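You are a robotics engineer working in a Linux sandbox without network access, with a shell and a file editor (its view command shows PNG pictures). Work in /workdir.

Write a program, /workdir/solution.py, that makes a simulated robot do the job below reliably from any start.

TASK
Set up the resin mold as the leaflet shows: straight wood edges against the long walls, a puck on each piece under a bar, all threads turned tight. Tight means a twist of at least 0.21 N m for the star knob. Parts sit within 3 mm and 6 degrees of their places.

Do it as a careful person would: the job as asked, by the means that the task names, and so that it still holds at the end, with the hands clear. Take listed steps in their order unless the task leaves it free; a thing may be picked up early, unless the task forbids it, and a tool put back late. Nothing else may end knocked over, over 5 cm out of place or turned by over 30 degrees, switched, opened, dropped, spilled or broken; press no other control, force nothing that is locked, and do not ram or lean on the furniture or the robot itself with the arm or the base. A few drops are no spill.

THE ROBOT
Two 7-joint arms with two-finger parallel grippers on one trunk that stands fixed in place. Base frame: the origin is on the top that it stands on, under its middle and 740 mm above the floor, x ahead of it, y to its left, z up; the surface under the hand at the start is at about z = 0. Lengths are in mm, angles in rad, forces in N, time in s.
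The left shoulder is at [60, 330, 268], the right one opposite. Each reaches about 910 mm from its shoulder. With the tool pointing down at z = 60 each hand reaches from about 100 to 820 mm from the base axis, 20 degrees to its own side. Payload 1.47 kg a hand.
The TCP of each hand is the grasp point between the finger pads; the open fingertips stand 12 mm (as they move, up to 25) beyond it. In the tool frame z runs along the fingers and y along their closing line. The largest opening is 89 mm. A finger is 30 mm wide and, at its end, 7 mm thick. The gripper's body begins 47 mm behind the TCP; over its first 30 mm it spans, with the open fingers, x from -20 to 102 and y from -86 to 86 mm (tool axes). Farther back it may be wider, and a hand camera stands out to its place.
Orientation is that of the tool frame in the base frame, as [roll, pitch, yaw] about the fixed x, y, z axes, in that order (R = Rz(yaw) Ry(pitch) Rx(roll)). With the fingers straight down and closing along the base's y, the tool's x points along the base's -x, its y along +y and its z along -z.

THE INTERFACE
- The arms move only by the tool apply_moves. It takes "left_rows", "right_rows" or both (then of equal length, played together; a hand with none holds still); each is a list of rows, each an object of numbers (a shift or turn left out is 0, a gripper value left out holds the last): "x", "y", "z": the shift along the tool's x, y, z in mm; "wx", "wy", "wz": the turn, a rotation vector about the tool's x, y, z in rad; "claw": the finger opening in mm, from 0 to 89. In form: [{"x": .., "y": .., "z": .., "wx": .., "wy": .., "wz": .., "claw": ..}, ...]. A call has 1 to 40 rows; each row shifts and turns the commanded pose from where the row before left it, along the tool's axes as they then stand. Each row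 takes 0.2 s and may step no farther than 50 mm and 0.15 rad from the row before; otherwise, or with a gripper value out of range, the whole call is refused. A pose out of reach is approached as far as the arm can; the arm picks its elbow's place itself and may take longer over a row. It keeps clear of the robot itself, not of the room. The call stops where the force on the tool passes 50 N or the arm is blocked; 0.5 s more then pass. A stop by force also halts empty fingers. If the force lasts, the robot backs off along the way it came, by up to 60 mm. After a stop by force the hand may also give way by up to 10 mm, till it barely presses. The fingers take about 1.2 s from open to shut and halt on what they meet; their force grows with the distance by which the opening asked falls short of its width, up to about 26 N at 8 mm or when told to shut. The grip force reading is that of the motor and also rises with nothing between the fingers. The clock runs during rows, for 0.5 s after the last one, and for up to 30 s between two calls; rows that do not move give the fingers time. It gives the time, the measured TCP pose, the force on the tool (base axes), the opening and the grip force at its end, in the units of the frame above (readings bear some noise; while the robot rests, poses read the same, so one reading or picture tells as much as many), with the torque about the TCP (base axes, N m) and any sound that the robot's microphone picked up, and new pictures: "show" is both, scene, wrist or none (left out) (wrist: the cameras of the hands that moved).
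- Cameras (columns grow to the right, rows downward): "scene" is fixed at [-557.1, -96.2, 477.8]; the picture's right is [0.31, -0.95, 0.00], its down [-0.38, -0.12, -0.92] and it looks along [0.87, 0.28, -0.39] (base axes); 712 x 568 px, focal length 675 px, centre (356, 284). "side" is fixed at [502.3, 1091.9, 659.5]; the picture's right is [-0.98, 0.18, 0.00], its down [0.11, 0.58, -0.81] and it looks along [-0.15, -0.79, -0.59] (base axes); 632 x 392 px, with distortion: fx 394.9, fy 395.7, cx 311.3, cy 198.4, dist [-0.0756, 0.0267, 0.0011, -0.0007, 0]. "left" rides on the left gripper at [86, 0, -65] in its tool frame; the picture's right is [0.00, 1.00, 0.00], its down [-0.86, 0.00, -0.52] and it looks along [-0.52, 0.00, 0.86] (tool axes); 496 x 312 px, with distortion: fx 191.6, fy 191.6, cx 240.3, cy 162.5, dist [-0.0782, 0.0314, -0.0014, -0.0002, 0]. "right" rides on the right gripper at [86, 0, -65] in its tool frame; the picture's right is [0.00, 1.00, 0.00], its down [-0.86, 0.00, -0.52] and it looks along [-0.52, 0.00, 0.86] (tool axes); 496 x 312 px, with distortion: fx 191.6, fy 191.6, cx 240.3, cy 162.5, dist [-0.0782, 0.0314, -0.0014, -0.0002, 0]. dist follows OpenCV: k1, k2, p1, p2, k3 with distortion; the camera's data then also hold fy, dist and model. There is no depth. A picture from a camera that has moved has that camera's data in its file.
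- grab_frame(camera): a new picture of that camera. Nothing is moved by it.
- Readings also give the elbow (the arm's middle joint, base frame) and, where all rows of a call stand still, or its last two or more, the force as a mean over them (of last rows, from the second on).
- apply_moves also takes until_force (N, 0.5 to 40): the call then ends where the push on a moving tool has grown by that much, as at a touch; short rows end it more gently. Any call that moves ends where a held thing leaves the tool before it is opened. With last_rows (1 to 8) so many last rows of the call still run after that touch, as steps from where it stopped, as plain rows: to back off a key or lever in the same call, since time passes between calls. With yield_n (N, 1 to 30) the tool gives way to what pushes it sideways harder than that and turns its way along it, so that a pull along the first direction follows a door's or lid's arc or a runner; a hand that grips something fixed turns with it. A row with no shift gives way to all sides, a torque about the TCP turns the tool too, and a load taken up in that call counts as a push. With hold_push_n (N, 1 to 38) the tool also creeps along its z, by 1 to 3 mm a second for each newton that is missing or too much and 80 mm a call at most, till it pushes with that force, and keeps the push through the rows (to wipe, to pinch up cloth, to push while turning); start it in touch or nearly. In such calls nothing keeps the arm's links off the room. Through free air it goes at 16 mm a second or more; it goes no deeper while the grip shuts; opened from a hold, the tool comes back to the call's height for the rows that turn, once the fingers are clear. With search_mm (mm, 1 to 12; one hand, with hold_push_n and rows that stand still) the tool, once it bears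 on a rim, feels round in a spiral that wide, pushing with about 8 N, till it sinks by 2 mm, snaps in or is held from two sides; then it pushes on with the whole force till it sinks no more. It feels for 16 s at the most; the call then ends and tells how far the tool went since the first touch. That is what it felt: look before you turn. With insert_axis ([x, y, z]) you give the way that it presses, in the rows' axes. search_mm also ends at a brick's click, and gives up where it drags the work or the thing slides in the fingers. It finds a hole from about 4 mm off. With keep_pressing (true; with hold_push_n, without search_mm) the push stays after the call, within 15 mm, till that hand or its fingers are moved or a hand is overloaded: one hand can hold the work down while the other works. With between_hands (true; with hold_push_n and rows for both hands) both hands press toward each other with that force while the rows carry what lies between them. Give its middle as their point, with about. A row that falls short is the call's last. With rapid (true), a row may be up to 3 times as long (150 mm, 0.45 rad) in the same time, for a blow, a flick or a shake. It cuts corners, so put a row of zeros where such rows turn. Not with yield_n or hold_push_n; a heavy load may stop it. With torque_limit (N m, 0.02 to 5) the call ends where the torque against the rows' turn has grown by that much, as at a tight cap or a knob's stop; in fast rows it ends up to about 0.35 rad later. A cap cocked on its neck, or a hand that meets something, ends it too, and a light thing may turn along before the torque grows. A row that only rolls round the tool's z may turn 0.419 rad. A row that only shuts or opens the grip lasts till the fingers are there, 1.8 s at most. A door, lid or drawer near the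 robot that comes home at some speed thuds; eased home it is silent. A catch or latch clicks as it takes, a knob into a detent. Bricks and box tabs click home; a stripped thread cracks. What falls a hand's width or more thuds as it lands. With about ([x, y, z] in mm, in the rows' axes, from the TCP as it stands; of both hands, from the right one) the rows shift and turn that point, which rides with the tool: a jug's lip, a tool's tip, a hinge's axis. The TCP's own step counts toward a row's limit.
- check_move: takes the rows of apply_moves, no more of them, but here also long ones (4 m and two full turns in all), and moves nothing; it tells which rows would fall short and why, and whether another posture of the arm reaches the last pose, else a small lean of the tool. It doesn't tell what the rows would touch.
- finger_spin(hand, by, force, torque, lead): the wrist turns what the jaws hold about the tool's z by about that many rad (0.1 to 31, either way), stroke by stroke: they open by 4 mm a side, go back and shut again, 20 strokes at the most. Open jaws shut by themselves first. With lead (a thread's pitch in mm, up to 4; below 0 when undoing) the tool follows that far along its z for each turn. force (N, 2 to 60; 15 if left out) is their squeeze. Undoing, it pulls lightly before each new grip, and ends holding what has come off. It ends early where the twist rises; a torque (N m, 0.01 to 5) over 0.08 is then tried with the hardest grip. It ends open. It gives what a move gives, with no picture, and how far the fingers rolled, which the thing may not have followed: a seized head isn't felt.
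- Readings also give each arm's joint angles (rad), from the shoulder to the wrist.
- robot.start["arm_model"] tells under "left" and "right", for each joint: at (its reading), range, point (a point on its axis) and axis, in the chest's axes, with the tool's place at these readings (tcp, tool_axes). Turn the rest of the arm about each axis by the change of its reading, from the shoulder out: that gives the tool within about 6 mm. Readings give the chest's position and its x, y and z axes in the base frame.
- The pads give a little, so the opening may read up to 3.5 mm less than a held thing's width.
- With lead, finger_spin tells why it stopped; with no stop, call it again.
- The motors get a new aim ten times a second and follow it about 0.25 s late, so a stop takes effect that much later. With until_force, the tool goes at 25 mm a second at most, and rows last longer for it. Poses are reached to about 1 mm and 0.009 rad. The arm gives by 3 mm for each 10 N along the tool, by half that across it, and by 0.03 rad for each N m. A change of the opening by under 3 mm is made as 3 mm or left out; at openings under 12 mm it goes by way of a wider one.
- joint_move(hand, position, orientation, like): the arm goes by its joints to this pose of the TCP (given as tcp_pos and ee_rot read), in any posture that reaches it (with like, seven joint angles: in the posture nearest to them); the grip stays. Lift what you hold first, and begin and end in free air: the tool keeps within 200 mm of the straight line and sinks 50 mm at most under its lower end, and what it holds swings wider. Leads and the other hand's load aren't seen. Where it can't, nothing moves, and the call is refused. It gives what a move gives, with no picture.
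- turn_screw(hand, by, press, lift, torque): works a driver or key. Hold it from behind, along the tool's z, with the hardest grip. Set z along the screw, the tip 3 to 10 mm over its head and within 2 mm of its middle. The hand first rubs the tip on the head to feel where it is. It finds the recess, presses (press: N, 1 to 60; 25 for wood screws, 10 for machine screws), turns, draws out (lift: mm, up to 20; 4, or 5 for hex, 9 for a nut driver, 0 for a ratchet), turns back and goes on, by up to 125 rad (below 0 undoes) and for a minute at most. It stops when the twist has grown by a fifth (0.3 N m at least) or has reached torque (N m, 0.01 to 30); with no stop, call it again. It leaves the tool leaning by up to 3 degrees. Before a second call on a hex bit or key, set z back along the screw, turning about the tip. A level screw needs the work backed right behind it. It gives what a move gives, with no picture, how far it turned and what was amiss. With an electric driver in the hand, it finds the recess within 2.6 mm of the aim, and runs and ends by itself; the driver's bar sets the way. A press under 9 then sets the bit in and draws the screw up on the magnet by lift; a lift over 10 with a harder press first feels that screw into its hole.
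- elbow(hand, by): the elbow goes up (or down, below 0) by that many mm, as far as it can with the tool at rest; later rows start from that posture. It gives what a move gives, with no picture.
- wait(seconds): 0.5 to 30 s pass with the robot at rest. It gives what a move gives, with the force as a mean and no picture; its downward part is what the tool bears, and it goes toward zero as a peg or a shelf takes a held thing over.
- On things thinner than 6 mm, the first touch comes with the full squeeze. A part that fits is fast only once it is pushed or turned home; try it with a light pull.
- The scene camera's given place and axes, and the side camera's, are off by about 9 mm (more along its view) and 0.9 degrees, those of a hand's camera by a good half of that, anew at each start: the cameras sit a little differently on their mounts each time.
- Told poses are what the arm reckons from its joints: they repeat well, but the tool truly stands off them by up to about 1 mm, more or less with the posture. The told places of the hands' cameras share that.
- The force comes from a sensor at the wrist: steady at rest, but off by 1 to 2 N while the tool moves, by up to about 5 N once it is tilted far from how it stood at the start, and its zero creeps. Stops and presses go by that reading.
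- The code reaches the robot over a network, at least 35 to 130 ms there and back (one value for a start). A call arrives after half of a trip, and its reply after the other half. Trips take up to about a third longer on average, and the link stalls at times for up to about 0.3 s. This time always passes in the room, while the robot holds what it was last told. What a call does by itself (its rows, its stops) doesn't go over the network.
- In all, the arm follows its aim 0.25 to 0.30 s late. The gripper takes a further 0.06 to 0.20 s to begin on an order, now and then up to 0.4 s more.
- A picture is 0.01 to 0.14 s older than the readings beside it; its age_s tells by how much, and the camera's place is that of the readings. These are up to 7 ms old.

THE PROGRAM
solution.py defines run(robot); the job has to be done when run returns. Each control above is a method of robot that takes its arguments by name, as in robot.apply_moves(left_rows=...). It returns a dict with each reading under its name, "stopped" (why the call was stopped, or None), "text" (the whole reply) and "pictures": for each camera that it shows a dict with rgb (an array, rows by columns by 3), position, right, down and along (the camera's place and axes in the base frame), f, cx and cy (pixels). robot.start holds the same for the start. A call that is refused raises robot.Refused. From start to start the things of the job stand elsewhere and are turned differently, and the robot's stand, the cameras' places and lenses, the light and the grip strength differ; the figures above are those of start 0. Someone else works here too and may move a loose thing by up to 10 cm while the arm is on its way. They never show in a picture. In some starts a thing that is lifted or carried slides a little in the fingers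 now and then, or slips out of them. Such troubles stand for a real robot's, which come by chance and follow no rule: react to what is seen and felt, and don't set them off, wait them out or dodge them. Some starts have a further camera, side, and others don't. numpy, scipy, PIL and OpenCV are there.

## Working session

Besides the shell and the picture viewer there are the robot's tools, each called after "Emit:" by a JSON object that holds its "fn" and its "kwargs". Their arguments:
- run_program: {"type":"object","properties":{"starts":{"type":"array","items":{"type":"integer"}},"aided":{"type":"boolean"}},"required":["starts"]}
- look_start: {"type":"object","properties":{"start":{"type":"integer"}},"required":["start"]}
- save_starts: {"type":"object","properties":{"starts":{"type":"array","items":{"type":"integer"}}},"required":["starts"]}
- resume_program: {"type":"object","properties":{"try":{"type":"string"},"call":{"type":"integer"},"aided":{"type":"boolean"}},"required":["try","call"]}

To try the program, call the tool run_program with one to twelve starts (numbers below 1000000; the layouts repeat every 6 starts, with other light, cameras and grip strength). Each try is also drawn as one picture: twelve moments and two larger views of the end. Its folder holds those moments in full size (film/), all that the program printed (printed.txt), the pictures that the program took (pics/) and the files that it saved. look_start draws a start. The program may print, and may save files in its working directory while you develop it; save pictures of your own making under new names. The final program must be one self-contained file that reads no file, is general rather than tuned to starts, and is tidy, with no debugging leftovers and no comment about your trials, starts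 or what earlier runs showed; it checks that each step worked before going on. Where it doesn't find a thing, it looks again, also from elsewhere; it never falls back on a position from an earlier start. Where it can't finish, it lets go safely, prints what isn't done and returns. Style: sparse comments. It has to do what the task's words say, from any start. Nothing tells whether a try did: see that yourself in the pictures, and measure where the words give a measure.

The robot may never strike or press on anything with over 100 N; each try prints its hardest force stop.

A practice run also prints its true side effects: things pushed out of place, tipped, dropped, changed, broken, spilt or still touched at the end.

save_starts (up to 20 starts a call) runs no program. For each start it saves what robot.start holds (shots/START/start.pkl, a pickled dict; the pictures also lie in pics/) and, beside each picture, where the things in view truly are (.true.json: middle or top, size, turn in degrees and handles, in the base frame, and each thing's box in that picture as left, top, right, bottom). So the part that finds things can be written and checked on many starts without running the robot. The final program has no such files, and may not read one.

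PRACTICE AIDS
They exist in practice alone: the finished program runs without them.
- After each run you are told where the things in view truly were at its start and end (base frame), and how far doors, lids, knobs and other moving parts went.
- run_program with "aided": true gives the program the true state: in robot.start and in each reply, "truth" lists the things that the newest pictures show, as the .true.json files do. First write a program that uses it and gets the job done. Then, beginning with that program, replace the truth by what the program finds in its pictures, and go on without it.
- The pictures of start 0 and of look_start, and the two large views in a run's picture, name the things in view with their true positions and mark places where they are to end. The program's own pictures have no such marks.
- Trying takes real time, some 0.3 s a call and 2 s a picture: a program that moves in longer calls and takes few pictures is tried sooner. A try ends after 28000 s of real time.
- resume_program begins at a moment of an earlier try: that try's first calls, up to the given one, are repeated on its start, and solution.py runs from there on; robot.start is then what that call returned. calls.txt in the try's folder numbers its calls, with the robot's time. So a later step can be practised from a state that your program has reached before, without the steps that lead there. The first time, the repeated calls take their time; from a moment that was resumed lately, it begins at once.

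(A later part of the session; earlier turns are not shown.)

```bash
cd /workdir; wc -l src/*.py dev/*.py tools/*.py; ls runs | tail -30
```

```text
   162 src/m1_geo.py
   122 src/m2_kin.py
   262 src/m3_vision.py
    96 src/m4_world.py
   197 src/m5_arm.py
   457 src/m6_job.py
    68 dev/cal0.py
    22 dev/data.py
   193 dev/fake.py
    28 dev/geo0.py
    31 dev/geo1.py
    40 dev/geo2.py
   100 dev/kin.py
    16 dev/kin0.py
    36 dev/mini.py
    27 dev/mini2.py
    26 dev/ov.py
    17 dev/ov2.py
    27 dev/rec.py
    30 dev/room.py
  1296 dev/sol.py
    11 dev/t1.py
    10 dev/t2.py
    35 dev/t3.py
    15 dev/t4.py
    15 dev/t_kin.py
     7 dev/x_survey.py
     6 tools/build.py
    11 tools/grid.py
    17 tools/mont.py
    15 tools/truth.py
  3395 total
002_start1
003_start0
004_start0
005_start0
006_start0
009_start0
009_start3
010_start10
010_start12
010_start32
010_start33
010_start49
010_start9
```

```bash
cd /workdir; cat src/m1_geo.py src/m2_kin.py
```

```text
"""Sets up the resin mold: walls, wood, pucks, bars and star knobs. Lengths in mm."""
import itertools
import re

import cv2
import numpy as np
from scipy import ndimage
from scipy.sparse.csgraph import dijkstra
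from scipy.spatial.transform import Rotation as Rot


class Trouble(Exception):
    """A step did not work out and may be tried again."""


# ---------------------------------------------------------------- geometry

def norm(v):
    return np.linalg.norm(v, axis=-1)


def unit(v):
    return v / np.maximum(norm(v), 1e-9)[..., None]


def rz(a):
    c, s, o = np.cos(a), np.sin(a), np.zeros_like(a, float)
    return np.stack([c, -s, o, s, c, o, o, o, o + 1], -1).reshape(np.shape(a) + (3, 3))


def ry(a):
    c, s, o = np.cos(a), np.sin(a), np.zeros_like(a, float)
    return np.stack([c, o, s, o, o + 1, o, -s, o, c], -1).reshape(np.shape(a) + (3, 3))


def frame(R, p=(0, 0, 0)):
    T = np.eye(4)
    T[:3, :3], T[:3, 3] = R, p
    return T


def at(x=0.0, y=0.0, z=0.0, yaw=0.0):
    return frame(rz(yaw), (x, y, z))


def twist(v):
    return frame(Rot.from_rotvec(v[3:]).as_matrix(), v[:3])


def inv(T):
    return frame(T[:3, :3].T, -T[:3, :3].T @ T[:3, 3])


def apply(T, P):
    return P @ T[:3, :3].T + T[:3, 3]


def between(A, B):
    D = inv(A) @ B
    return np.r_[D[:3, 3], Rot.from_matrix(D[:3, :3]).as_rotvec()]


def yaw_of(T):
    return np.arctan2(T[1, 0], T[0, 0])


def lifted(P, z):
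    return np.concatenate([P, np.full(P.shape[:-1] + (1,), float(z))], -1)


def box_distance(P, half, height):
    d = abs(P - [0, 0, height / 2]) - [*half, height / 2]
    return norm(np.maximum(d, 0)) + np.minimum(d.max(-1), 0)


def grid(low, high, cell):
    return np.stack(np.meshgrid(*[np.arange(a, b, cell) for a, b in zip(low, high)], indexing="ij"), -1)


def rectangle(length, width):
    return np.array([[-1, -1], [1, -1], [1, 1], [-1, 1]]) * [length / 2, width / 2]


def circle(radius, count=24):
    a = np.linspace(0, 2 * np.pi, count, endpoint=False)
    return radius * np.c_[np.cos(a), np.sin(a)]


def rim(polygon, step=3.0):
    """Points along a counterclockwise polygon and their outward normals."""
    points, normals = [], []
    for a, b in zip(polygon, np.roll(polygon, -1, 0)):
        count = max(1, int(norm(b - a) / step))
        for t in (np.arange(count) + 1) / (count + 1):
            points.append(a + t * (b - a))
            normals.append(unit(b - a)[::-1] * [1, -1])
    return np.array(points), np.array(normals)


# ---------------------------------------------------------------- the kit

class Kind:
    def __init__(self, name, colour, outline, height, ways, holes=(), bore=3.6, foot=0):
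        self.name, self.colour, self.outline, self.height = name, colour, outline, height
        self.ways = ways  # orientations that look alike; 0 for round parts
        self.foot = foot  # height at which the outline begins
        self.half = abs(outline).max(0)
        self.points, self.normals = rim(outline)
        self.bores = np.array([p + (x, 0) for x in holes for p in circle(bore, 16)]).reshape(-1, 2)
        self.bore_normals = np.tile(-circle(1, 16), (len(holes), 1))
        cells = grid(0.8 - self.half, self.half, 1.5 if self.half[1] < 30 else 10).reshape(-1, 2)
        depth, turned = (np.array([cv2.pointPolygonTest(np.float32(outline), p, True) for p in (s * cells).tolist()])
                         for s in (1, -1))
        self.inside = cells[depth > 2]
        self.notches = cells[(depth < -1) & (turned > 1.5)]

    def turns(self):
        count = self.ways or 12
        return [at(yaw=2 * np.pi * i / count) for i in range(count)]

    def distance(self, P):
        if self.ways:
            return box_distance(P, self.half, self.height)
        return box_distance(np.stack([norm(P[..., :2]), 0 * P[..., 0], P[..., 2]], -1),
                            (self.half[0], 99), self.height)


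def grooved_wall():
    notches = [[(x + 6.5, 10), (x + 6.5, 5), (x - 6.5, 5), (x - 6.5, 10)] for x in (112, 0, -112)]
    return np.array([(-128, -10), (128, -10), (128, 10), *sum(notches, []), (-128, 10)], float)


def live_edge(widths):
    x = np.r_[-49, np.arange(-45, 46, 5), 49]
    y = np.r_[widths[0], widths, widths[-1]] - 20.5
    return np.array([(-49, -20.5), (49, -20.5), *zip(x[::-1], y[::-1])])


BASE = Kind("base", "white", rectangle(280, 180), 14, 2)
LONG = Kind("long wall", "blue", grooved_wall(), 40, 1, (-56, 56))
CROSS = Kind("cross wall", "blue", rectangle(124, 12), 40, 2)
WALNUT = Kind("walnut piece", "brown", live_edge(
    [31.4, 30.4, 30.3, 31, 31.8, 32.2, 32.3, 32.7, 34, 36.6, 39.2, 40.4, 40.5, 39.9, 39.2, 39, 39, 38.1, 36.5]), 24, 1)
MAPLE = Kind("maple piece", "tan", live_edge(
    [32.8, 34, 36, 38.5, 40.4, 40.8, 40.5, 39.6, 39.2, 39.2, 38.8, 37.4, 35.5, 33, 31.4, 30.6, 31.2, 31.8, 32.4]), 24, 1)
PUCK = Kind("puck", "red", circle(12.5), 16, 0)
BAR = Kind("clamp bar", "white", rectangle(168, 24), 10, 2, (-68, 68))
KNOB = Kind("star knob", "black", circle(14.6), 20, 0, (0,), bore=3.0, foot=8)

STUDS = [(x, y) for x in (-56, 56) for y in (-68, 68)]
STUD_TOP = 79

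# The leaflet's steps: each kind and its places on the base, whose +y points to the leaflet.
STEPS = [
    (LONG, [at(0, 68, 14, np.pi), at(0, -68, 14)]),
    (CROSS, [at(x, 0, 14, np.pi / 2) for x in (0, -112, 112)]),
    (WALNUT, [at(x, -37.5, 14) for x in (-56, 56)]),
    (MAPLE, [at(x, 37.5, 14, np.pi) for x in (-56, 56)]),
    (PUCK, [at(x, y, 38) for x in (-56, 56) for y in (-40, 40)]),
    (BAR, [at(x, 0, 54, np.pi / 2) for x in (-56, 56)]),
    (KNOB, [at(x, y, 64) for x, y in STUDS]),
]


# ---------------------------------------------------------------- the robot's shape

UPPER = np.array([52.5, 0, 293.0])
FORE = np.array([-77.5, 0, 342.5])
HAND = np.array([-76.0, 0, 246.8])
FLIP = np.diag([-1.0, -1.0, 1.0])
DOWN = np.diag([1.0, -1.0, -1.0])
CAMERA = frame(ry(-0.543) @ rz(np.pi / 2), (86, 0, -65))
OPEN = 89.0

# Capsules of the left arm: link, both ends, radius.
LINKS = [
    (0, (0, 0, -110), (0, 20, 0), 46), (1, (0, -72, 0), (0, -72, 95), 46), (1, (0, -36, 105), (0, 0, 115), 46),
    (1, (0, 0, 150), (0, 0, 220), 45), (2, (-30, -8, -40), (0, -20, 0), 45), (3, (0, 55, 0), (-77.5, 35, 70), 44),
    (3, (-77.5, 0, 100), (-77.5, 0, 170), 42), (4, (0, 20, -140), (0, 40, -110), 36),
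    (4, (0, 40, -75), (0, 40, 0), 35), (5, (0, -25, 0), (-76, 0, 0), 43), (5, (-76, 0, 35), (-76, 0, 100), 41)]


def reach_of_tips(opening):
    return np.sqrt(54.7 ** 2 - (opening / 2 - 9.5) ** 2) - 30


def hand_balls(opening):
    """The gripper as balls (x, y, z, radius) in the tool frame."""
    tip, y = reach_of_tips(opening), opening / 2
    side = [(x, y + 3.5, tip - z, 3.5) for x in np.linspace(-12, 12, 5) for z in (3, 9, 16, 24, 33, 42)]
    side += [(x, y + r, tip - z, r) for x in (-3, 3) for z, r in ((17, 6), (24, 6), (32, 6), (43, 7.5), (58, 13))]
    side += [(x, 37 + 0.81 * y, tip - z, 12) for x in (-6, 6) for z in (68, 80)]
    side += [(0, 45, -88, 18), (0, 24, -68, 24), (0, 16, -100, 33), (0, 12, -130, 35)]
    side += [(-46, 9, z, 17) for z in (-91, -109)]
    middle = [(0, 0, -68, 24), (91, 0, -81, 25), (60, 0, -105, 10)]
    return np.vstack([side, np.array(side) * [1, -1, 1, 1], middle])


class Chain:
    def __init__(self, start, hand):
        model = start["arm_model"][hand]
        self.shoulder = np.add(model["point"][0], start["chest position"])
        self.range = np.array(model["range"])
        up = np.sign(model["axis"][0][2])
        self.sign = np.array([up, 1, up, 1, up, 1, up])
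        balls = [(link, p * [1, -up, 1], r) for link, a, b, r in LINKS
                 for p in np.linspace(a, b, 2 + int(norm(np.subtract(a, b)) / 45))]
        self.link, self.centre, self.radius = map(np.array, zip(*balls))

    def frames(self, q):
        q = np.asarray(q) * self.sign
        R, axes = np.eye(3), []
        for j in range(7):
            R = R @ (ry if j % 2 else rz)(q[..., j])
            axes.append(R)
        elbow = self.shoulder + axes[2] @ UPPER
        wrist = elbow + axes[3] @ FORE
        return axes, elbow, wrist, wrist + axes[5] @ HAND, R @ FLIP

    def pose(self, q):
        p, R = self.frames(q)[3:]
        return frame(R, p)

    def balls(self, Q, hand):
        """Centres and radii of the balls of the arm and of the given hand, for many postures."""
        axes, elbow, wrist, p, R = self.frames(Q)
        origins = [0 * elbow + self.shoulder, elbow, wrist]
        parts = [origins[k // 2][:, None] + self.centre[self.link == k] @ axes[k].swapaxes(1, 2) for k in range(6)]
        parts.append(p[:, None] + hand[:, :3] @ R.swapaxes(1, 2))
        return np.concatenate(parts, 1), np.r_[self.radius, hand[:, 3]]

    def postures(self, T, count=120):
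        """The postures that reach a tool pose, sampled over the last joint."""
        q7 = np.linspace(-2.85, 2.85, count)
        R6 = T[:3, :3] @ FLIP @ rz(-q7)
        reach = T[:3, 3] - R6 @ HAND - self.shoulder
        l1, l2 = norm(UPPER), norm(FORE)
        bend = (norm(reach) ** 2 - l1 ** 2 - l2 ** 2) / (2 * l1 * l2)
        keep = abs(bend) < 0.985
        q7, R6, u = q7[keep], R6[keep], unit(reach[keep])
        q4 = np.arccos(bend[keep]) + np.arctan2(UPPER[0], UPPER[2]) - np.arctan2(FORE[0], FORE[2])
        w = unit(UPPER + ry(q4) @ FORE)
        fore = ry(q4)[..., 2]
        along = (fore * w).sum(-1)
        across = fore - along[:, None] * w
        lean = (R6[..., 1] * u).sum(-1)
        e1 = R6[..., 1] - lean[:, None] * u
        cos = -along * lean / np.maximum(norm(across) * norm(e1), 1e-9)
        e1, across = unit(e1), unit(across)
        found = []
        for side in (1, -1):
            n = cos[:, None] * e1 + side * np.sqrt(np.clip(1 - cos ** 2, 0, 1))[:, None] * np.cross(u, e1)
            R3 = np.stack([u, n, np.cross(u, n)], -1) @ np.stack([w, across, np.cross(w, across)], -2)
            M = (R3 @ ry(q4)).swapaxes(1, 2) @ R6
            q5, q6 = np.arctan2(-M[:, 0, 1], M[:, 1, 1]), np.arctan2(-M[:, 2, 0], M[:, 2, 2])
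            for s in (1, -1):
                q1 = np.arctan2(s * R3[:, 1, 2], s * R3[:, 0, 2])
                q2 = s * np.arccos(np.clip(R3[:, 2, 2], -1, 1))
                q3 = np.arctan2(s * R3[:, 2, 1], -s * R3[:, 2, 0])
                found.append((np.stack([q1, q2, q3, q4, q5, q6, q7], -1) * self.sign)[abs(cos) <= 1])
        Q = np.concatenate(found)
        return Q[self.slack(Q) > 0.2]

    def slack(self, q):
        return np.minimum(q - self.range[:, 0], self.range[:, 1] - q).min(-1)

    def jacobian(self, q):
        axes, elbow, wrist, p, R = self.frames(q)
        pivots = [self.shoulder] * 3 + [elbow, wrist, wrist, p]
        columns = []
        for j in range(7):
            axis = axes[j][..., 1 if j % 2 else 2] * self.sign[j]
            columns.append(np.concatenate([np.cross(axis, p - pivots[j]) / 300, axis], -1))
        return np.stack(columns, -1), p, R

    def follow(self, q, T):
        """The posture that a short straight move to T leads to."""
        for _ in range(3):
            J, p, R = self.jacobian(q)
            turn = Rot.from_matrix(T[:3, :3] @ R.swapaxes(-1, -2)).as_rotvec()
            error = np.concatenate([(T[:3, 3] - p) / 300, turn], -1)
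            Jt = J.swapaxes(-1, -2)
            q = q + (Jt @ np.linalg.solve(J @ Jt + 1e-4 * np.eye(6), error[..., None]))[..., 0]
        return q
```

```bash
cd /workdir; cat src/m3_vision.py src/m4_world.py
```

```text
# ---------------------------------------------------------------- pictures

class View:
    """A hand camera's picture, with its colours judged against the green table."""

    def __init__(self, picture, arm):
        axes = np.array([picture["right"], picture["down"], picture["along"]]).T
        self.told = frame(Rot.from_matrix(axes).as_matrix(), picture["position"])
        self.tool = self.told @ inv(CAMERA)
        self.hand, self.mount = arm.name, arm.mount
        self.lens = [picture[k] for k in ("f", "cx", "cy")] + list(picture["dist"][:4])
        self.rgb = np.float32(picture["rgb"])
        self.clear = self.past_fingers(arm.opening)
        smooth = cv2.GaussianBlur(self.rgb, (0, 0), 0.6) + 6
        r, g, b = np.moveaxis(smooth, -1, 0)
        table = (g > 1.05 * r) & (g > 1.08 * b) & (g > 60) & (r > 0.65 * g) & (b > 0.62 * g)
        if table.mean() > 0.04:
            arm.green = np.median(smooth[table], 0)
        self.colours = colour_masks(np.log(smooth / arm.green))

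    @property
    def pose(self):
        return self.told @ twist(self.mount)

    def project(self, P, pose=None):
        X = apply(inv(self.pose if pose is None else pose), P)
        f, cx, cy, k1, k2, p1, p2 = self.lens
        x, y = np.moveaxis(X[..., :2] / np.maximum(X[..., 2:], 1e-3), -1, 0).clip(-5, 5)
        r2 = x * x + y * y
        g = 1 + k1 * r2 + k2 * r2 * r2
        return np.stack([f * (x * g + 2 * p1 * x * y + p2 * (r2 + 2 * x * x)) + cx,
                         f * (y * g + 2 * p2 * x * y + p1 * (r2 + 2 * y * y)) + cy], -1)

    def past_fingers(self, opening):
        mask = np.ones(self.rgb.shape[:2], np.uint8)
        tip, y = reach_of_tips(opening), opening / 2
        for side in (1, -1):
            corners = [(x, side * (y + dy), tip + dz) for x in (-17, 17)
                       for dy, dz in ((-2, 2), (9, 2), (-2, -45), (32, -60))]
            u = self.project(np.array(corners), CAMERA @ twist(self.mount))
            cv2.fillConvexPoly(mask, cv2.convexHull(np.int32(u.round())), 0)
        mask[:2] = mask[-2:] = mask[:, :2] = mask[:, -2:] = 0
        return mask

    def closeness(self, xy):
        """How well table places are seen: 1 from 300 mm right above."""
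        eye = self.pose[:3, 3]
        return (300 * eye[2] / (norm(xy - eye[:2]) ** 2 + eye[2] ** 2)) ** 3

    def sees(self, P):
        return sample(self.clear, self.project(P), cv2.INTER_NEAREST) > 0

    def shows(self, colour, u):
        return sample(self.colours[colour] * self.clear, u, cv2.INTER_NEAREST)


def sample(image, u, how=cv2.INTER_LINEAR):
    flat = np.float32(u).reshape(-1, 2)
    padded = np.pad(flat, ((0, -len(flat) % 512 + 512), (0, 0))).reshape(-1, 512, 2)
    values = cv2.remap(image, padded, None, how).reshape(-1, *image.shape[2:])
    return values[:len(flat)].reshape(u.shape[:-1] + image.shape[2:])


def colour_masks(logs):
    red, light, blue = logs[..., 0] - logs[..., 1], logs[..., 1], logs[..., 2] - logs[..., 1]
    wood = (red > 0.16) & (red < 0.68) & (red - blue > 0.15)
    grey = (red > 0.09) & (red < 0.33) & (blue > 0.04) & (blue < 0.28)
    masks = {
        "green": (red > -0.17) & (red < 0.09) & (abs(blue) < 0.11) & (light > -0.7),
        "blue": (red < -0.1) & (blue > 0.24),
        "red": red > 0.68,
        "tan": wood & (light - 3 * blue > -0.2),
        "brown": wood & (light - 3 * blue < 0.15),
        "white": grey & (light > -0.25),
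        "shade": (red < 0) & (light < -0.42),
        "black": (grey & (light < -0.12)) | ((light < -0.95) & (abs(red - 0.1) < 0.22) & (abs(blue) < 0.25)),
    }
    return {name: np.uint8(mask) for name, mask in masks.items()}


# ---------------------------------------------------------------- fitting outlines

def edge_matches(view, kind, T, reach, top_only=False):
    """Model points of the kind at pose T, the edges found near them, and the edges' normals."""
    eye = apply(inv(T), view.pose[:3, 3])
    facing = ((eye[:2] - kind.points) * kind.normals).sum(1) > 0
    P = np.r_[np.c_[kind.points, np.where(facing, kind.foot, kind.height)], lifted(kind.bores, kind.height)]
    N = lifted(np.r_[kind.normals, kind.bore_normals], 0)
    bore = np.arange(len(P)) >= len(facing)
    u = view.project(apply(T, P))
    n = unit(view.project(apply(T, P + 0.1 * np.cross(N, [0, 0, 1]))) - u)[:, ::-1] * [1, -1]
    n *= np.sign(((view.project(apply(T, P + 0.1 * N)) - u) * n).sum(1))[:, None]
    s = np.arange(-reach - 3, reach + 3.1, 0.5)
    line = u[:, None] + s[:, None] * n[:, None]
    profile = sample(view.rgb, line)
    step = norm(profile[:, 4:] - profile[:, :-4])
    own = view.shows(kind.colour, line)
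    beyond = view.shows("green", line) if top_only else sample(view.clear, line, cv2.INTER_NEAREST) > own
    valid = own[:, :-10] & (beyond[:, 10:] | bore[:, None])
    score = step[:, 3:-3] * valid * np.exp(-0.5 * (s[5:-5] / reach) ** 2)
    peak = score.argmax(1)[:, None] + np.arange(7)
    strength = np.take_along_axis(step, peak, 1)
    weight = np.maximum(strength - 0.4 * strength.max(1, keepdims=True), 1e-6)
    offset = (weight * s[peak + 2]).sum(1) / weight.sum(1)
    good = (score.max(1) > 10) & (abs(strength.argmax(1) - 3) <= 1)
    if top_only:
        good[:len(facing)] &= ~facing
    return P[good], (u + offset[:, None] * n)[good], n[good]


def robust_fit(model, count, kinds, sigma, reaches, top_only=False):
    """Fits x, with a prior about zero, so that the outlines lie on the pictures' edges.

    model(x) lists (view, camera pose, part pose). Returns x, its spread and the count of matching points.
    """
    x, sigma = np.zeros(count), np.asarray(sigma, float)
    for reach in reaches:
        matches = []
        for kind, (view, camera, T) in zip(kinds, model(x)):
            matches.append(edge_matches(view, kind, view.pose @ inv(camera) @ T, reach, top_only))

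        def misfit(y):
            return np.concatenate([((view.project(apply(T, P), camera) - u) * n).sum(1)
                                   for (view, camera, T), (P, u, n) in zip(model(y), matches)])

        r0 = misfit(x)
        J = np.stack([(misfit(x + 1e-3 * d) - r0) * 1e3 for d in np.diag(sigma)], 1)
        dx = np.zeros(count)
        for scale in np.geomspace(reach, max(0.4, reach / 5), 6):
            w = 1 / (1 + ((r0 + J @ dx) / scale) ** 2) ** 2
            H = (J.T * w) @ J + np.eye(count)
            dx = -np.linalg.solve(H, (J.T * w) @ r0 + x / np.maximum(sigma, 1e-9))
        x = x + dx * sigma
    return x, np.sqrt(np.diag(np.linalg.inv(H))) * sigma, int((abs(r0 + J @ dx) < 0.8).sum())


def fit_pose(views, kind, T, sigma, reaches, top_only=False):
    """Refines the pose T; sigma says how far it may shift and turn along its own axes."""
    x, spread, count = robust_fit(lambda y: [(v, v.pose, T @ twist(y)) for v in views], 6,
                                  [kind] * len(views), sigma, reaches, top_only)
    return T @ twist(x), spread, count


def calibrate(views, base, arms):
    """Finds how each camera sits on its hand, and the base's pose, from the base's outline."""
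    first = {arm.name: 3 + 6 * i for i, arm in enumerate(arms)}
    old = np.concatenate([np.zeros(3)] + [arm.mount for arm in arms])

    def model(y):
        T = base @ at(y[0], y[1], 0, y[2])
        return [(v, v.told @ twist((old + y)[first[v.hand]:][:6]), T) for v in views]

    sigma = [10, 10, 0.05] + [6, 6, 10, 0.012, 0.012, 0.012] * len(arms)
    x, spread, count = robust_fit(model, len(sigma), [BASE] * len(views), sigma, (12, 8, 4, 2, 2), True)
    for arm in arms:
        arm.mount[:] = (old + x)[first[arm.name]:][:6]
    return base @ at(x[0], x[1], 0, x[2]), spread, count


# ---------------------------------------------------------------- finding parts

def evidence(views, colour, cells, heights):
    """From -1 where the table shows through, to 1 where something of that colour fills the heights."""
    pro, contra = np.zeros((2,) + cells.shape[:-1])
    for view in views:
        weight = view.closeness(cells)
        near = weight > 0.01
        u = np.stack([view.project(lifted(cells[near], z)) for z in heights])
        empty = view.shows("green", u).max(0) | view.shows("shade", u[-1])
        pro[near] += weight[near] * (view.shows(colour, u).min(0) > empty)
        contra[near] += weight[near] * empty
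    return (pro - contra) / (pro + contra + 0.01)


def stencil(polygon, yaw, cell, border):
    half = int((norm(polygon).max() + border) / cell) + 3
    image = np.zeros((8 * half + 4,) * 2, np.uint8)
    cv2.fillPoly(image, [np.int32(((polygon @ rz(yaw)[:2, :2].T)[:, ::-1] / cell + half) * 4 + 2)], 1)
    outside = cv2.distanceTransform(1 - image, cv2.DIST_L2, 3) * cell / 4
    inner, ring = (cv2.resize(np.float32(m), (2 * half + 1,) * 2, interpolation=cv2.INTER_AREA)
                   for m in (image, (outside > cell / 2) & (outside < border)))
    return inner / inner.sum() - ring / ring.sum()


def best_matches(field, stencils):
    """The best score at each cell over the stencils' turns, and that turn."""
    best, turn = np.full(field.shape, -9, np.float32), np.zeros(field.shape)
    for yaw, kernel in stencils:
        score = cv2.filter2D(np.float32(field), -1, kernel, borderType=cv2.BORDER_CONSTANT)
        turn[score > best] = yaw
        best = np.maximum(best, score)
    return best, turn


def detect(views, kind, region, taken):
    """Lists (score, pose) of likely parts of the kind in a region of the table, the best first.

    taken(points) tells which places are filled by known things.
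    """
    cell = 5 if kind is BASE else 2
    heights = np.linspace(kind.foot + 2, kind.height - 1, 3)
    coarse = grid(*region, 5)
    likely = (evidence(views, kind.colour, coarse, heights[2:]) > 0) & ~taken(lifted(coarse, 1))
    span = 2 * np.pi / kind.ways if kind.ways else 1e-3
    stencils = [(a, stencil(kind.outline, a, cell, 3.5 * cell)) for a in np.arange(0, span, 1.6 * cell / kind.half[0])]
    found = []
    for box in ndimage.find_objects(ndimage.label(ndimage.binary_dilation(likely, iterations=4))[0]):
        if likely[box].sum() * 25 < 0.8 * kind.half.prod():
            continue
        cells = grid(coarse[box][0, 0], coarse[box][-1, -1], cell)
        field = np.where(taken(lifted(cells, 1)), -0.5, evidence(views, kind.colour, cells, heights))
        best, turn = best_matches(field, stencils)
        while best.max() > 0.6:
            i = np.unravel_index(best.argmax(), best.shape)
            found.append((float(best[i]), at(*cells[i], 0, turn[i])))
            best[kind.distance(apply(inv(found[-1][1]), lifted(cells, 1))) < kind.half[1]] = -9
    return sorted(found, key=lambda f: -f[0])


def shares(view, kind, T):
    """The shares of a part's top that are in view, that show its colour, and that show bare table."""
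    P = apply(T, lifted(kind.inside, kind.height))
    seen, u = view.sees(P), view.project(P)
    return [seen.mean()] + [view.shows(c, u).sum() / max(seen.sum(), 1) for c in (kind.colour, "green")]


def right_way_round(views, kind, T):
    """T or its half turn, whichever has the notches where the pictures show them."""
    if kind.ways != 1:
        return T
    vote = 0
    for view in views:
        top, gone, kept = (apply(T, lifted(P, kind.height)) for P in (kind.inside, kind.notches, -kind.notches))
        both = view.sees(gone) & view.sees(kept)
        if both.any() and view.sees(top).any():
            colour = np.median(sample(view.rgb, view.project(top[view.sees(top)])), 0)
            odd = [norm(sample(view.rgb, view.project(P[both])) - colour).clip(0, 60).sum() for P in (gone, kept)]
            vote += view.closeness(T[:2, 3]) * (odd[0] - odd[1])
    return T if vote >= 0 else T @ at(yaw=np.pi)


def find_leaflet(views, base):
    """The pose of the leaflet's lower edge, with +y toward its back."""
    cells = grid(base[:2, 3] - 560, base[:2, 3] + 560, 5)
    field = evidence(views, "white", cells, [6])
    field[BASE.distance(apply(inv(base), lifted(cells, 1))) < 8] = -1
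    local = lifted(grid((-260, -260), (261, 261), 5), 0)

    def kernel(yaw):
        x, y, _ = np.moveaxis(local @ rz(yaw), -1, 0)
        sheet, front = (abs(x) < 212) & (y > 0) & (y < 16), (abs(x) < 212) & (y < 0) & (y > -16)
        flanks = (abs(abs(x) - 228) < 14) & (abs(y - 4) < 12)
        return yaw, np.float32(sheet / sheet.sum() - 0.7 * front / front.sum() - 0.3 * flanks / flanks.sum())

    yaws = yaw_of(base) + np.add.outer([0, np.pi], np.arange(-0.5, 0.5, 0.02)).ravel()
    best, turn = best_matches(field, map(kernel, yaws))
    away = ((cells - base[:2, 3]) * np.stack([-np.sin(turn), np.cos(turn)], -1)).sum(-1)
    best[(away < 70) | (away > 350)] = -9
    i = np.unravel_index(best.argmax(), best.shape)
    return at(*cells[i], 0, turn[i]) if best[i] > 1.1 else None


# ---------------------------------------------------------------- obstacles

class Part:
    def __init__(self, kind, pose):
        self.kind, self.pose = kind, pose
        self.sure = False
        self.slot = None


def post_distance(P, x, y, radius, top):
    d = np.stack([np.hypot(P[..., 0] - x, P[..., 1] - y) - radius, P[..., 2] - top], -1)
    return norm(np.maximum(d, 0)) + np.minimum(d.max(-1), 0)


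class World:
    """What is known to be in the way. Until the leaflet is found, only the air over seen table is free."""
    LOW, HIGH, CELL = np.array([-500.0, -1100.0, 0.0]), np.array([1200.0, 1100.0, 330.0]), 10.0

    def __init__(self, shoulders):
        self.shoulders = shoulders
        self.parts = []
        self.base = self.leaflet = self.wall = self.clutter = self.unknown = None
        self.cells = grid(self.LOW[:2], self.HIGH[:2], self.CELL)
        self.bare = np.zeros(self.cells.shape[:2], bool)
        self.inset = np.zeros(self.cells.shape[:2])
        self.surveying = True

    def map_table(self, views):
        """Marks where the table was seen bare, and how far each cell lies inside its outline."""
        self.bare = np.any([v.shows("green", v.project(lifted(self.cells, 0))) for v in views], 0)
        wide = ndimage.binary_opening(self.bare, np.ones((4, 4)))
        labels, count = ndimage.label(ndimage.binary_dilation(wide, iterations=3))
        sizes = np.bincount(labels.ravel())
        seen = wide & (sizes[labels] > 0.2 * sizes[1:].max(initial=1))
        feet = [s[:2] + circle(64) for s in self.shoulders]
        hull = cv2.convexHull(np.float32(np.vstack([self.cells[seen], *feet])))[:, 0]
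        sides = np.roll(hull, -1, 0) - hull
        normals = unit(sides)[:, ::-1] * [1, -1]
        self.inset = ((hull * normals).sum(1) - self.cells @ normals.T).min(-1)
        if self.leaflet is not None:
            back = normals[np.argmax(norm(sides) * (normals @ self.leaflet[:2, 1] > 0.85))]
            self.wall = np.r_[back, (hull @ back).max()]

    def map_clutter(self, views):
        """Whatever stands on the table unexplained is an obstacle as high as it hides the table."""
        ground = lifted(self.cells, 1)
        known = np.min([self.stand_distance(ground), self.leaflet_distance(ground) - 8, self.kit_distance(ground)], 0)
        i, j = np.nonzero(~self.bare & (self.inset > 0) & (known > 14))
        heights = np.arange(0, self.HIGH[2], self.CELL)
        P = np.stack([lifted(self.cells[i, j], z + 5) for z in heights], 1)
        hidden = ~np.any([v.shows("green", v.project(P)) for v in views], 0) & (heights < 260)
        filled = np.zeros(self.bare.shape + heights.shape, bool)
        filled[i, j] = np.cumprod(hidden, 1)
        self.unknown = filled[..., 0]
        self.clutter = ndimage.distance_transform_edt(~filled, self.CELL) - 9

    def stand_distance(self, P):
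        d = [post_distance(P, -5, 0, 18, 1000), post_distance(P, 0, 0, 47, 105),
             box_distance(P - [-20, 0, 78], (92, 29), 29)]
        for x, y, _ in self.shoulders:
            d += [post_distance(P, x, y, 47, 200), post_distance(P, x, y, 64, 12),
                  box_distance(P - [x - 60, y, 0], (40, 28), 60)]
        return np.min(d, 0)

    def leaflet_distance(self, P):
        X = apply(inv(self.leaflet), P)
        face = X[..., 2] * np.cos(1.08) - X[..., 1] * np.sin(1.08)
        return np.maximum(box_distance(X - [0, 130, 0], (216, 132), 275), face - 3)

    def kit_distance(self, P, skip=()):
        X = apply(inv(self.base), P)
        return np.min([BASE.distance(X), post_distance(abs(X), *STUDS[-1], 3, STUD_TOP)]
                      + [p.kind.distance(apply(inv(p.pose), P)) for p in self.parts if p not in skip], 0)

    def taken(self, P):
        near = np.min([self.stand_distance(P), self.leaflet_distance(P), self.kit_distance(P)], 0)
        return (near < 1.5) | (self.lookup(self.inset, P, 0) <= 0)

    def lookup(self, field, P, outside):
        index = np.moveaxis((P - self.LOW) / self.CELL, -1, 0)[:field.ndim]
        return ndimage.map_coordinates(field, index, order=1, cval=outside)

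    def distance(self, P, skip=()):
        """Distance of points to all that stands on or behind the table."""
        if self.clutter is None:
            own = np.max([190 - norm(P[..., :2] - s[:2]) for s in self.shoulders], 0)
            air = np.minimum(P[..., 2] - 285, self.lookup(self.inset, P, 0))
            return np.minimum(self.stand_distance(P), np.maximum(air, 2 * own))
        room = self.wall[2] - P[..., :2] @ self.wall[:2]
        d = np.min([self.stand_distance(P), room, 0.85 * (720 + 0.6 * room - P[..., 2]),
                    self.leaflet_distance(P), self.lookup(self.clutter, P, 999)], 0)
        low = P[..., 2] < 180
        d[low] = np.minimum(d[low], self.kit_distance(P[low], skip))
        return d
```

```bash
cd /workdir; cat src/m5_arm.py
```

```text
# ---------------------------------------------------------------- arms

def tool_pose(p, yaw, tilt=0.0):
    """Fingers down, the camera toward yaw and raised by tilt."""
    return frame(rz(yaw) @ DOWN @ ry(tilt), p)


class Arm:
    def __init__(self, robot, name):
        self.robot, self.name = robot, name
        self.chain = Chain(robot.start, name)
        self.mount = np.zeros(6)
        self.green = np.array([115.0, 140.0, 112.0])
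        self.world = self.other = self.held = self.in_hand = None
        self.read(robot.start)

    def read(self, reply):
        self.q = np.array(reply[f"{self.name}_joint angles"])
        self.pose = frame(Rot.from_euler("xyz", reply[f"{self.name}_ee_rot"]).as_matrix(),
                          reply[f"{self.name}_tcp_pos"])
        self.opening = float(np.clip(reply[f"{self.name}_gripper_width"], 0, OPEN))
        self.force = np.array(reply[f"{self.name}_wrist_force"])
        return reply

    # Planning

    def hand_gap(self, T, opening, skip=()):
        balls = hand_balls(opening)
        return (self.world.distance(apply(T, balls[:, :3]), skip) - balls[:, 3]).min()

    def outer_balls(self):
        balls = hand_balls(self.opening)
        balls = np.r_[balls[balls[:, 3] > 9], [(0, s * (self.opening / 2 + 4), z, 16) for s in (1, -1) for z in (8, -15)]]
        if self.held is None:
            return balls
        kind = self.held.kind
        r = max(kind.half[1], kind.height / 2) * 1.15
        x = np.linspace(-1, 1, 1 + int(kind.half[0] / 12)) * max(kind.half[0] - r / 2, 0) * bool(kind.ways)
        P = apply(self.in_hand, np.c_[x, 0 * x, 0 * x + kind.height / 2])
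        return np.r_[balls, np.c_[P, 0 * x + r]]

    def gap(self, Q, hand=False, other=False):
        """Clearance of the arm's links in each posture; on request also of the hand, and from the other arm."""
        balls = self.outer_balls()
        C, r = self.chain.balls(Q, balls)
        link = np.r_[self.chain.link, np.full(len(balls), 6)]
        free = (link > 0) & (hand | (link < 6))
        gaps = [self.world.distance(C[:, free], (self.held,)) - r[free], C[:, free, 2] - r[free]]
        pairs = [(C[:, link < 2], r[link < 2], link > 4), (C[:, link == 3], r[link == 3], link > 5)]
        if other:
            pairs.append((*self.other.chain.balls(self.other.q[None], self.other.outer_balls()), link > 0))
        for D, s, mine in pairs:
            gaps.append((norm(C[:, mine, None] - D[:, None]) - s).min(2) - r[mine])
        return np.concatenate(gaps, 1).min(1)

    def strain(self, Q):
        """Cost of postures that are near a joint's end, near a singularity or far from the present one."""
        weakest = np.linalg.svd(self.chain.jacobian(Q)[0], compute_uv=False)[:, -1]
        elbow = self.chain.frames(Q)[1] - self.chain.shoulder
        return (3 * np.maximum(0, 0.6 - self.chain.slack(Q)) + 8 * np.maximum(0, 0.3 - weakest)
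                + (297 - elbow[:, 2]) / 150 + 0.2 * norm(Q - self.q))

    def trace(self, Q, poses):
        """The postures along straight moves through the poses, and the least clearance on the way."""
        track = [Q]
        for A, B in zip(poses, poses[1:]):
            v = between(A, B)
            for t in np.linspace(0, 1, 2 + int(norm(v[:3]) / 35 + norm(v[3:]) / 0.3))[1:]:
                track.append(self.chain.follow(track[-1], A @ twist(v * t)))
        track = np.array(track)
        gap = self.gap(track.reshape(-1, 7)).reshape(len(track), -1).min(0)
        smooth = (self.chain.slack(track).min(0) > 0.2) & (abs(np.diff(track, axis=0, prepend=Q[None])).max((0, 2)) < 0.45)
        arrived = norm(self.chain.frames(track[-1])[3] - poses[-1][:3, 3]) < 1
        return track, np.where(smooth & arrived, gap, -99)

    def station(self, poses, other=False):
        """The best posture at poses[0] for going on through the rest, as (cost, track), or None."""
        Q = self.chain.postures(poses[0])
        if not len(Q) or not len(self.chain.postures(poses[-1], 40)):
            return None
        Q = Q[self.chain.frames(Q)[1][:, 2] > 250]
        if not len(Q):
            return None
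        gap = self.gap(Q, other=other)
        cost = self.strain(Q) + crowding(gap)
        Q = Q[np.argsort(np.where(gap > 10, cost, np.inf))[:(gap > 10).sum()][:48:4]]
        if not len(Q):
            return None
        track, gap = self.trace(Q, poses)
        cost = np.where(gap > 10, self.strain(Q) + crowding(gap), np.inf)
        return (cost.min(), track[:, cost.argmin()]) if np.isfinite(cost.min()) else None

    def passable(self, a, b, margin):
        Q = np.linspace(a, b, 3 + int(abs(b - a) @ [26, 26, 18, 18, 12, 12, 5]))
        p, R = self.chain.frames(Q)[3:]
        straight = norm(p - np.linspace(p[0], p[-1], len(p))).max() < 150
        level = p[:, 2].min() > min(p[0, 2], p[-1, 2]) - 35 and R[:, 2, 2].max() < max(R[0, 2, 2], R[-1, 2, 2]) + 0.3
        return straight and level and self.gap(Q[1:-1], True, True).min() > margin

    def route(self, goal):
        """Postures to pass through on the way to the goal, from a lazily checked roadmap."""
        ends = np.array([self.q, goal])
        margin = min(15, self.gap(ends, True, True).min() - 4)
        if self.passable(*ends, margin):
            return [goal]
        rng = np.random.default_rng(0)
        seeds = [ends]
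        for _ in range(5):
            seeds.append(np.array([self.chain.follow(q, at(z=50) @ self.chain.pose(q)) for q in seeds[-1]]))
        seeds = np.array(seeds)
        for count in (120, 500):
            t = rng.uniform(-0.1, 1.1, (count, 7)) * 0.4 + rng.uniform(0, 0.6, (count, 1))
            a, b = (seeds[rng.integers(len(seeds), size=count), k] for k in (0, 1))
            mixed = a + t * (b - a) + rng.normal(size=(count, 7)) * rng.uniform(0, count / 400, (count, 1))
            Q = np.r_[seeds[1:].reshape(-1, 7), np.linspace(*ends, 7)[1:-1], mixed]
            Q = np.r_[ends, Q[(self.chain.slack(Q) > 0.15) & (self.gap(Q, True, True) > margin + 5)]]
            length = norm((Q[:, None] - Q) * [1, 1, 0.8, 0.8, 0.6, 0.6, 0.3])
            length = 0.4 + length + 0.15 * length ** 2
            checked = {}
            while len(checked) < 3 * count:
                parent = dijkstra(length, indices=0, return_predecessors=True)[1]
                if parent[1] < 0:
                    break
                path = [1]
                while path[0]:
                    path.insert(0, parent[path[0]])
                for i, j in zip(path, path[1:]):
                    if (i, j) not in checked:
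                        checked[i, j] = self.passable(Q[i], Q[j], margin)
                    if not checked[i, j]:
                        length[i, j] = length[j, i] = 0
                        break
                else:
                    return list(Q[path[1:]])
        raise Trouble(f"the {self.name} arm finds no free way")

    # Moving

    def rows(self, rows, **options):
        try:
            return self.read(self.robot.apply_moves(**{f"{self.name}_rows": rows}, **options))
        except self.robot.Refused as error:
            raise Trouble(f"a move was refused: {error}") from error

    def steps(self, A, B, size):
        v = between(A, B)
        count = max(1, int(np.ceil(max(norm(v[:3]) / size, norm(v[3:]) / 0.12))))
        turn = v[3:] / count
        shifts = [Rot.from_rotvec(-i * turn).apply(v[:3] / count) for i in range(count)]
        return [dict(zip(("x", "y", "z", "wx", "wy", "wz"), map(float, [*d, *turn]))) for d in shifts]

    def move(self, *poses, size=25.0, **options):
        """Goes straight through the poses; returns why it stopped early, or None."""
        rows = [row for A, B in zip((self.pose, *poses), poses) for row in self.steps(A, B, size)]
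        for i in range(0, len(rows), 40):
            stopped = self.rows(rows[i:i + 40], **options)["stopped"]
            if stopped:
                return stopped
        return None

    def glide(self, *poses, size=25.0):
        stopped = self.move(*poses, size=size)
        if stopped or norm(between(self.pose, poses[-1])[:3]) > 4:
            raise Trouble(f"the {self.name} arm did not arrive: {stopped}")

    def claw(self, opening):
        self.rows([{"claw": float(opening)}, {}])

    def travel(self, goal):
        for _ in range(3):
            for q in self.route(goal):
                T = self.chain.pose(q)
                try:
                    reply = self.read(self.robot.joint_move(
                        hand=self.name, position=T[:3, 3].tolist(), like=q.tolist(),
                        orientation=Rot.from_matrix(T[:3, :3]).as_euler("xyz").tolist()))
                except self.robot.Refused as error:
                    raise Trouble(f"a move was refused: {error}") from error
                if reply["stopped"]:
                    raise Trouble(f"the {self.name} arm was stopped: {reply['stopped']}")
                if abs(self.q - q).max() > 0.35:
                    break
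            if norm(between(self.pose, self.chain.pose(goal)) * [1, 1, 1, 100, 100, 100]) < 5:
                return
        raise Trouble(f"the {self.name} arm did not arrive")

    def look(self):
        self.read(self.robot.wait(seconds=0.5))
        view = View(self.robot.grab_frame(camera=self.name)["pictures"][self.name], self)
        self.pose = view.tool
        return view


def crowding(gap):
    return (np.maximum(0, 50 - gap) / 20) ** 2
```

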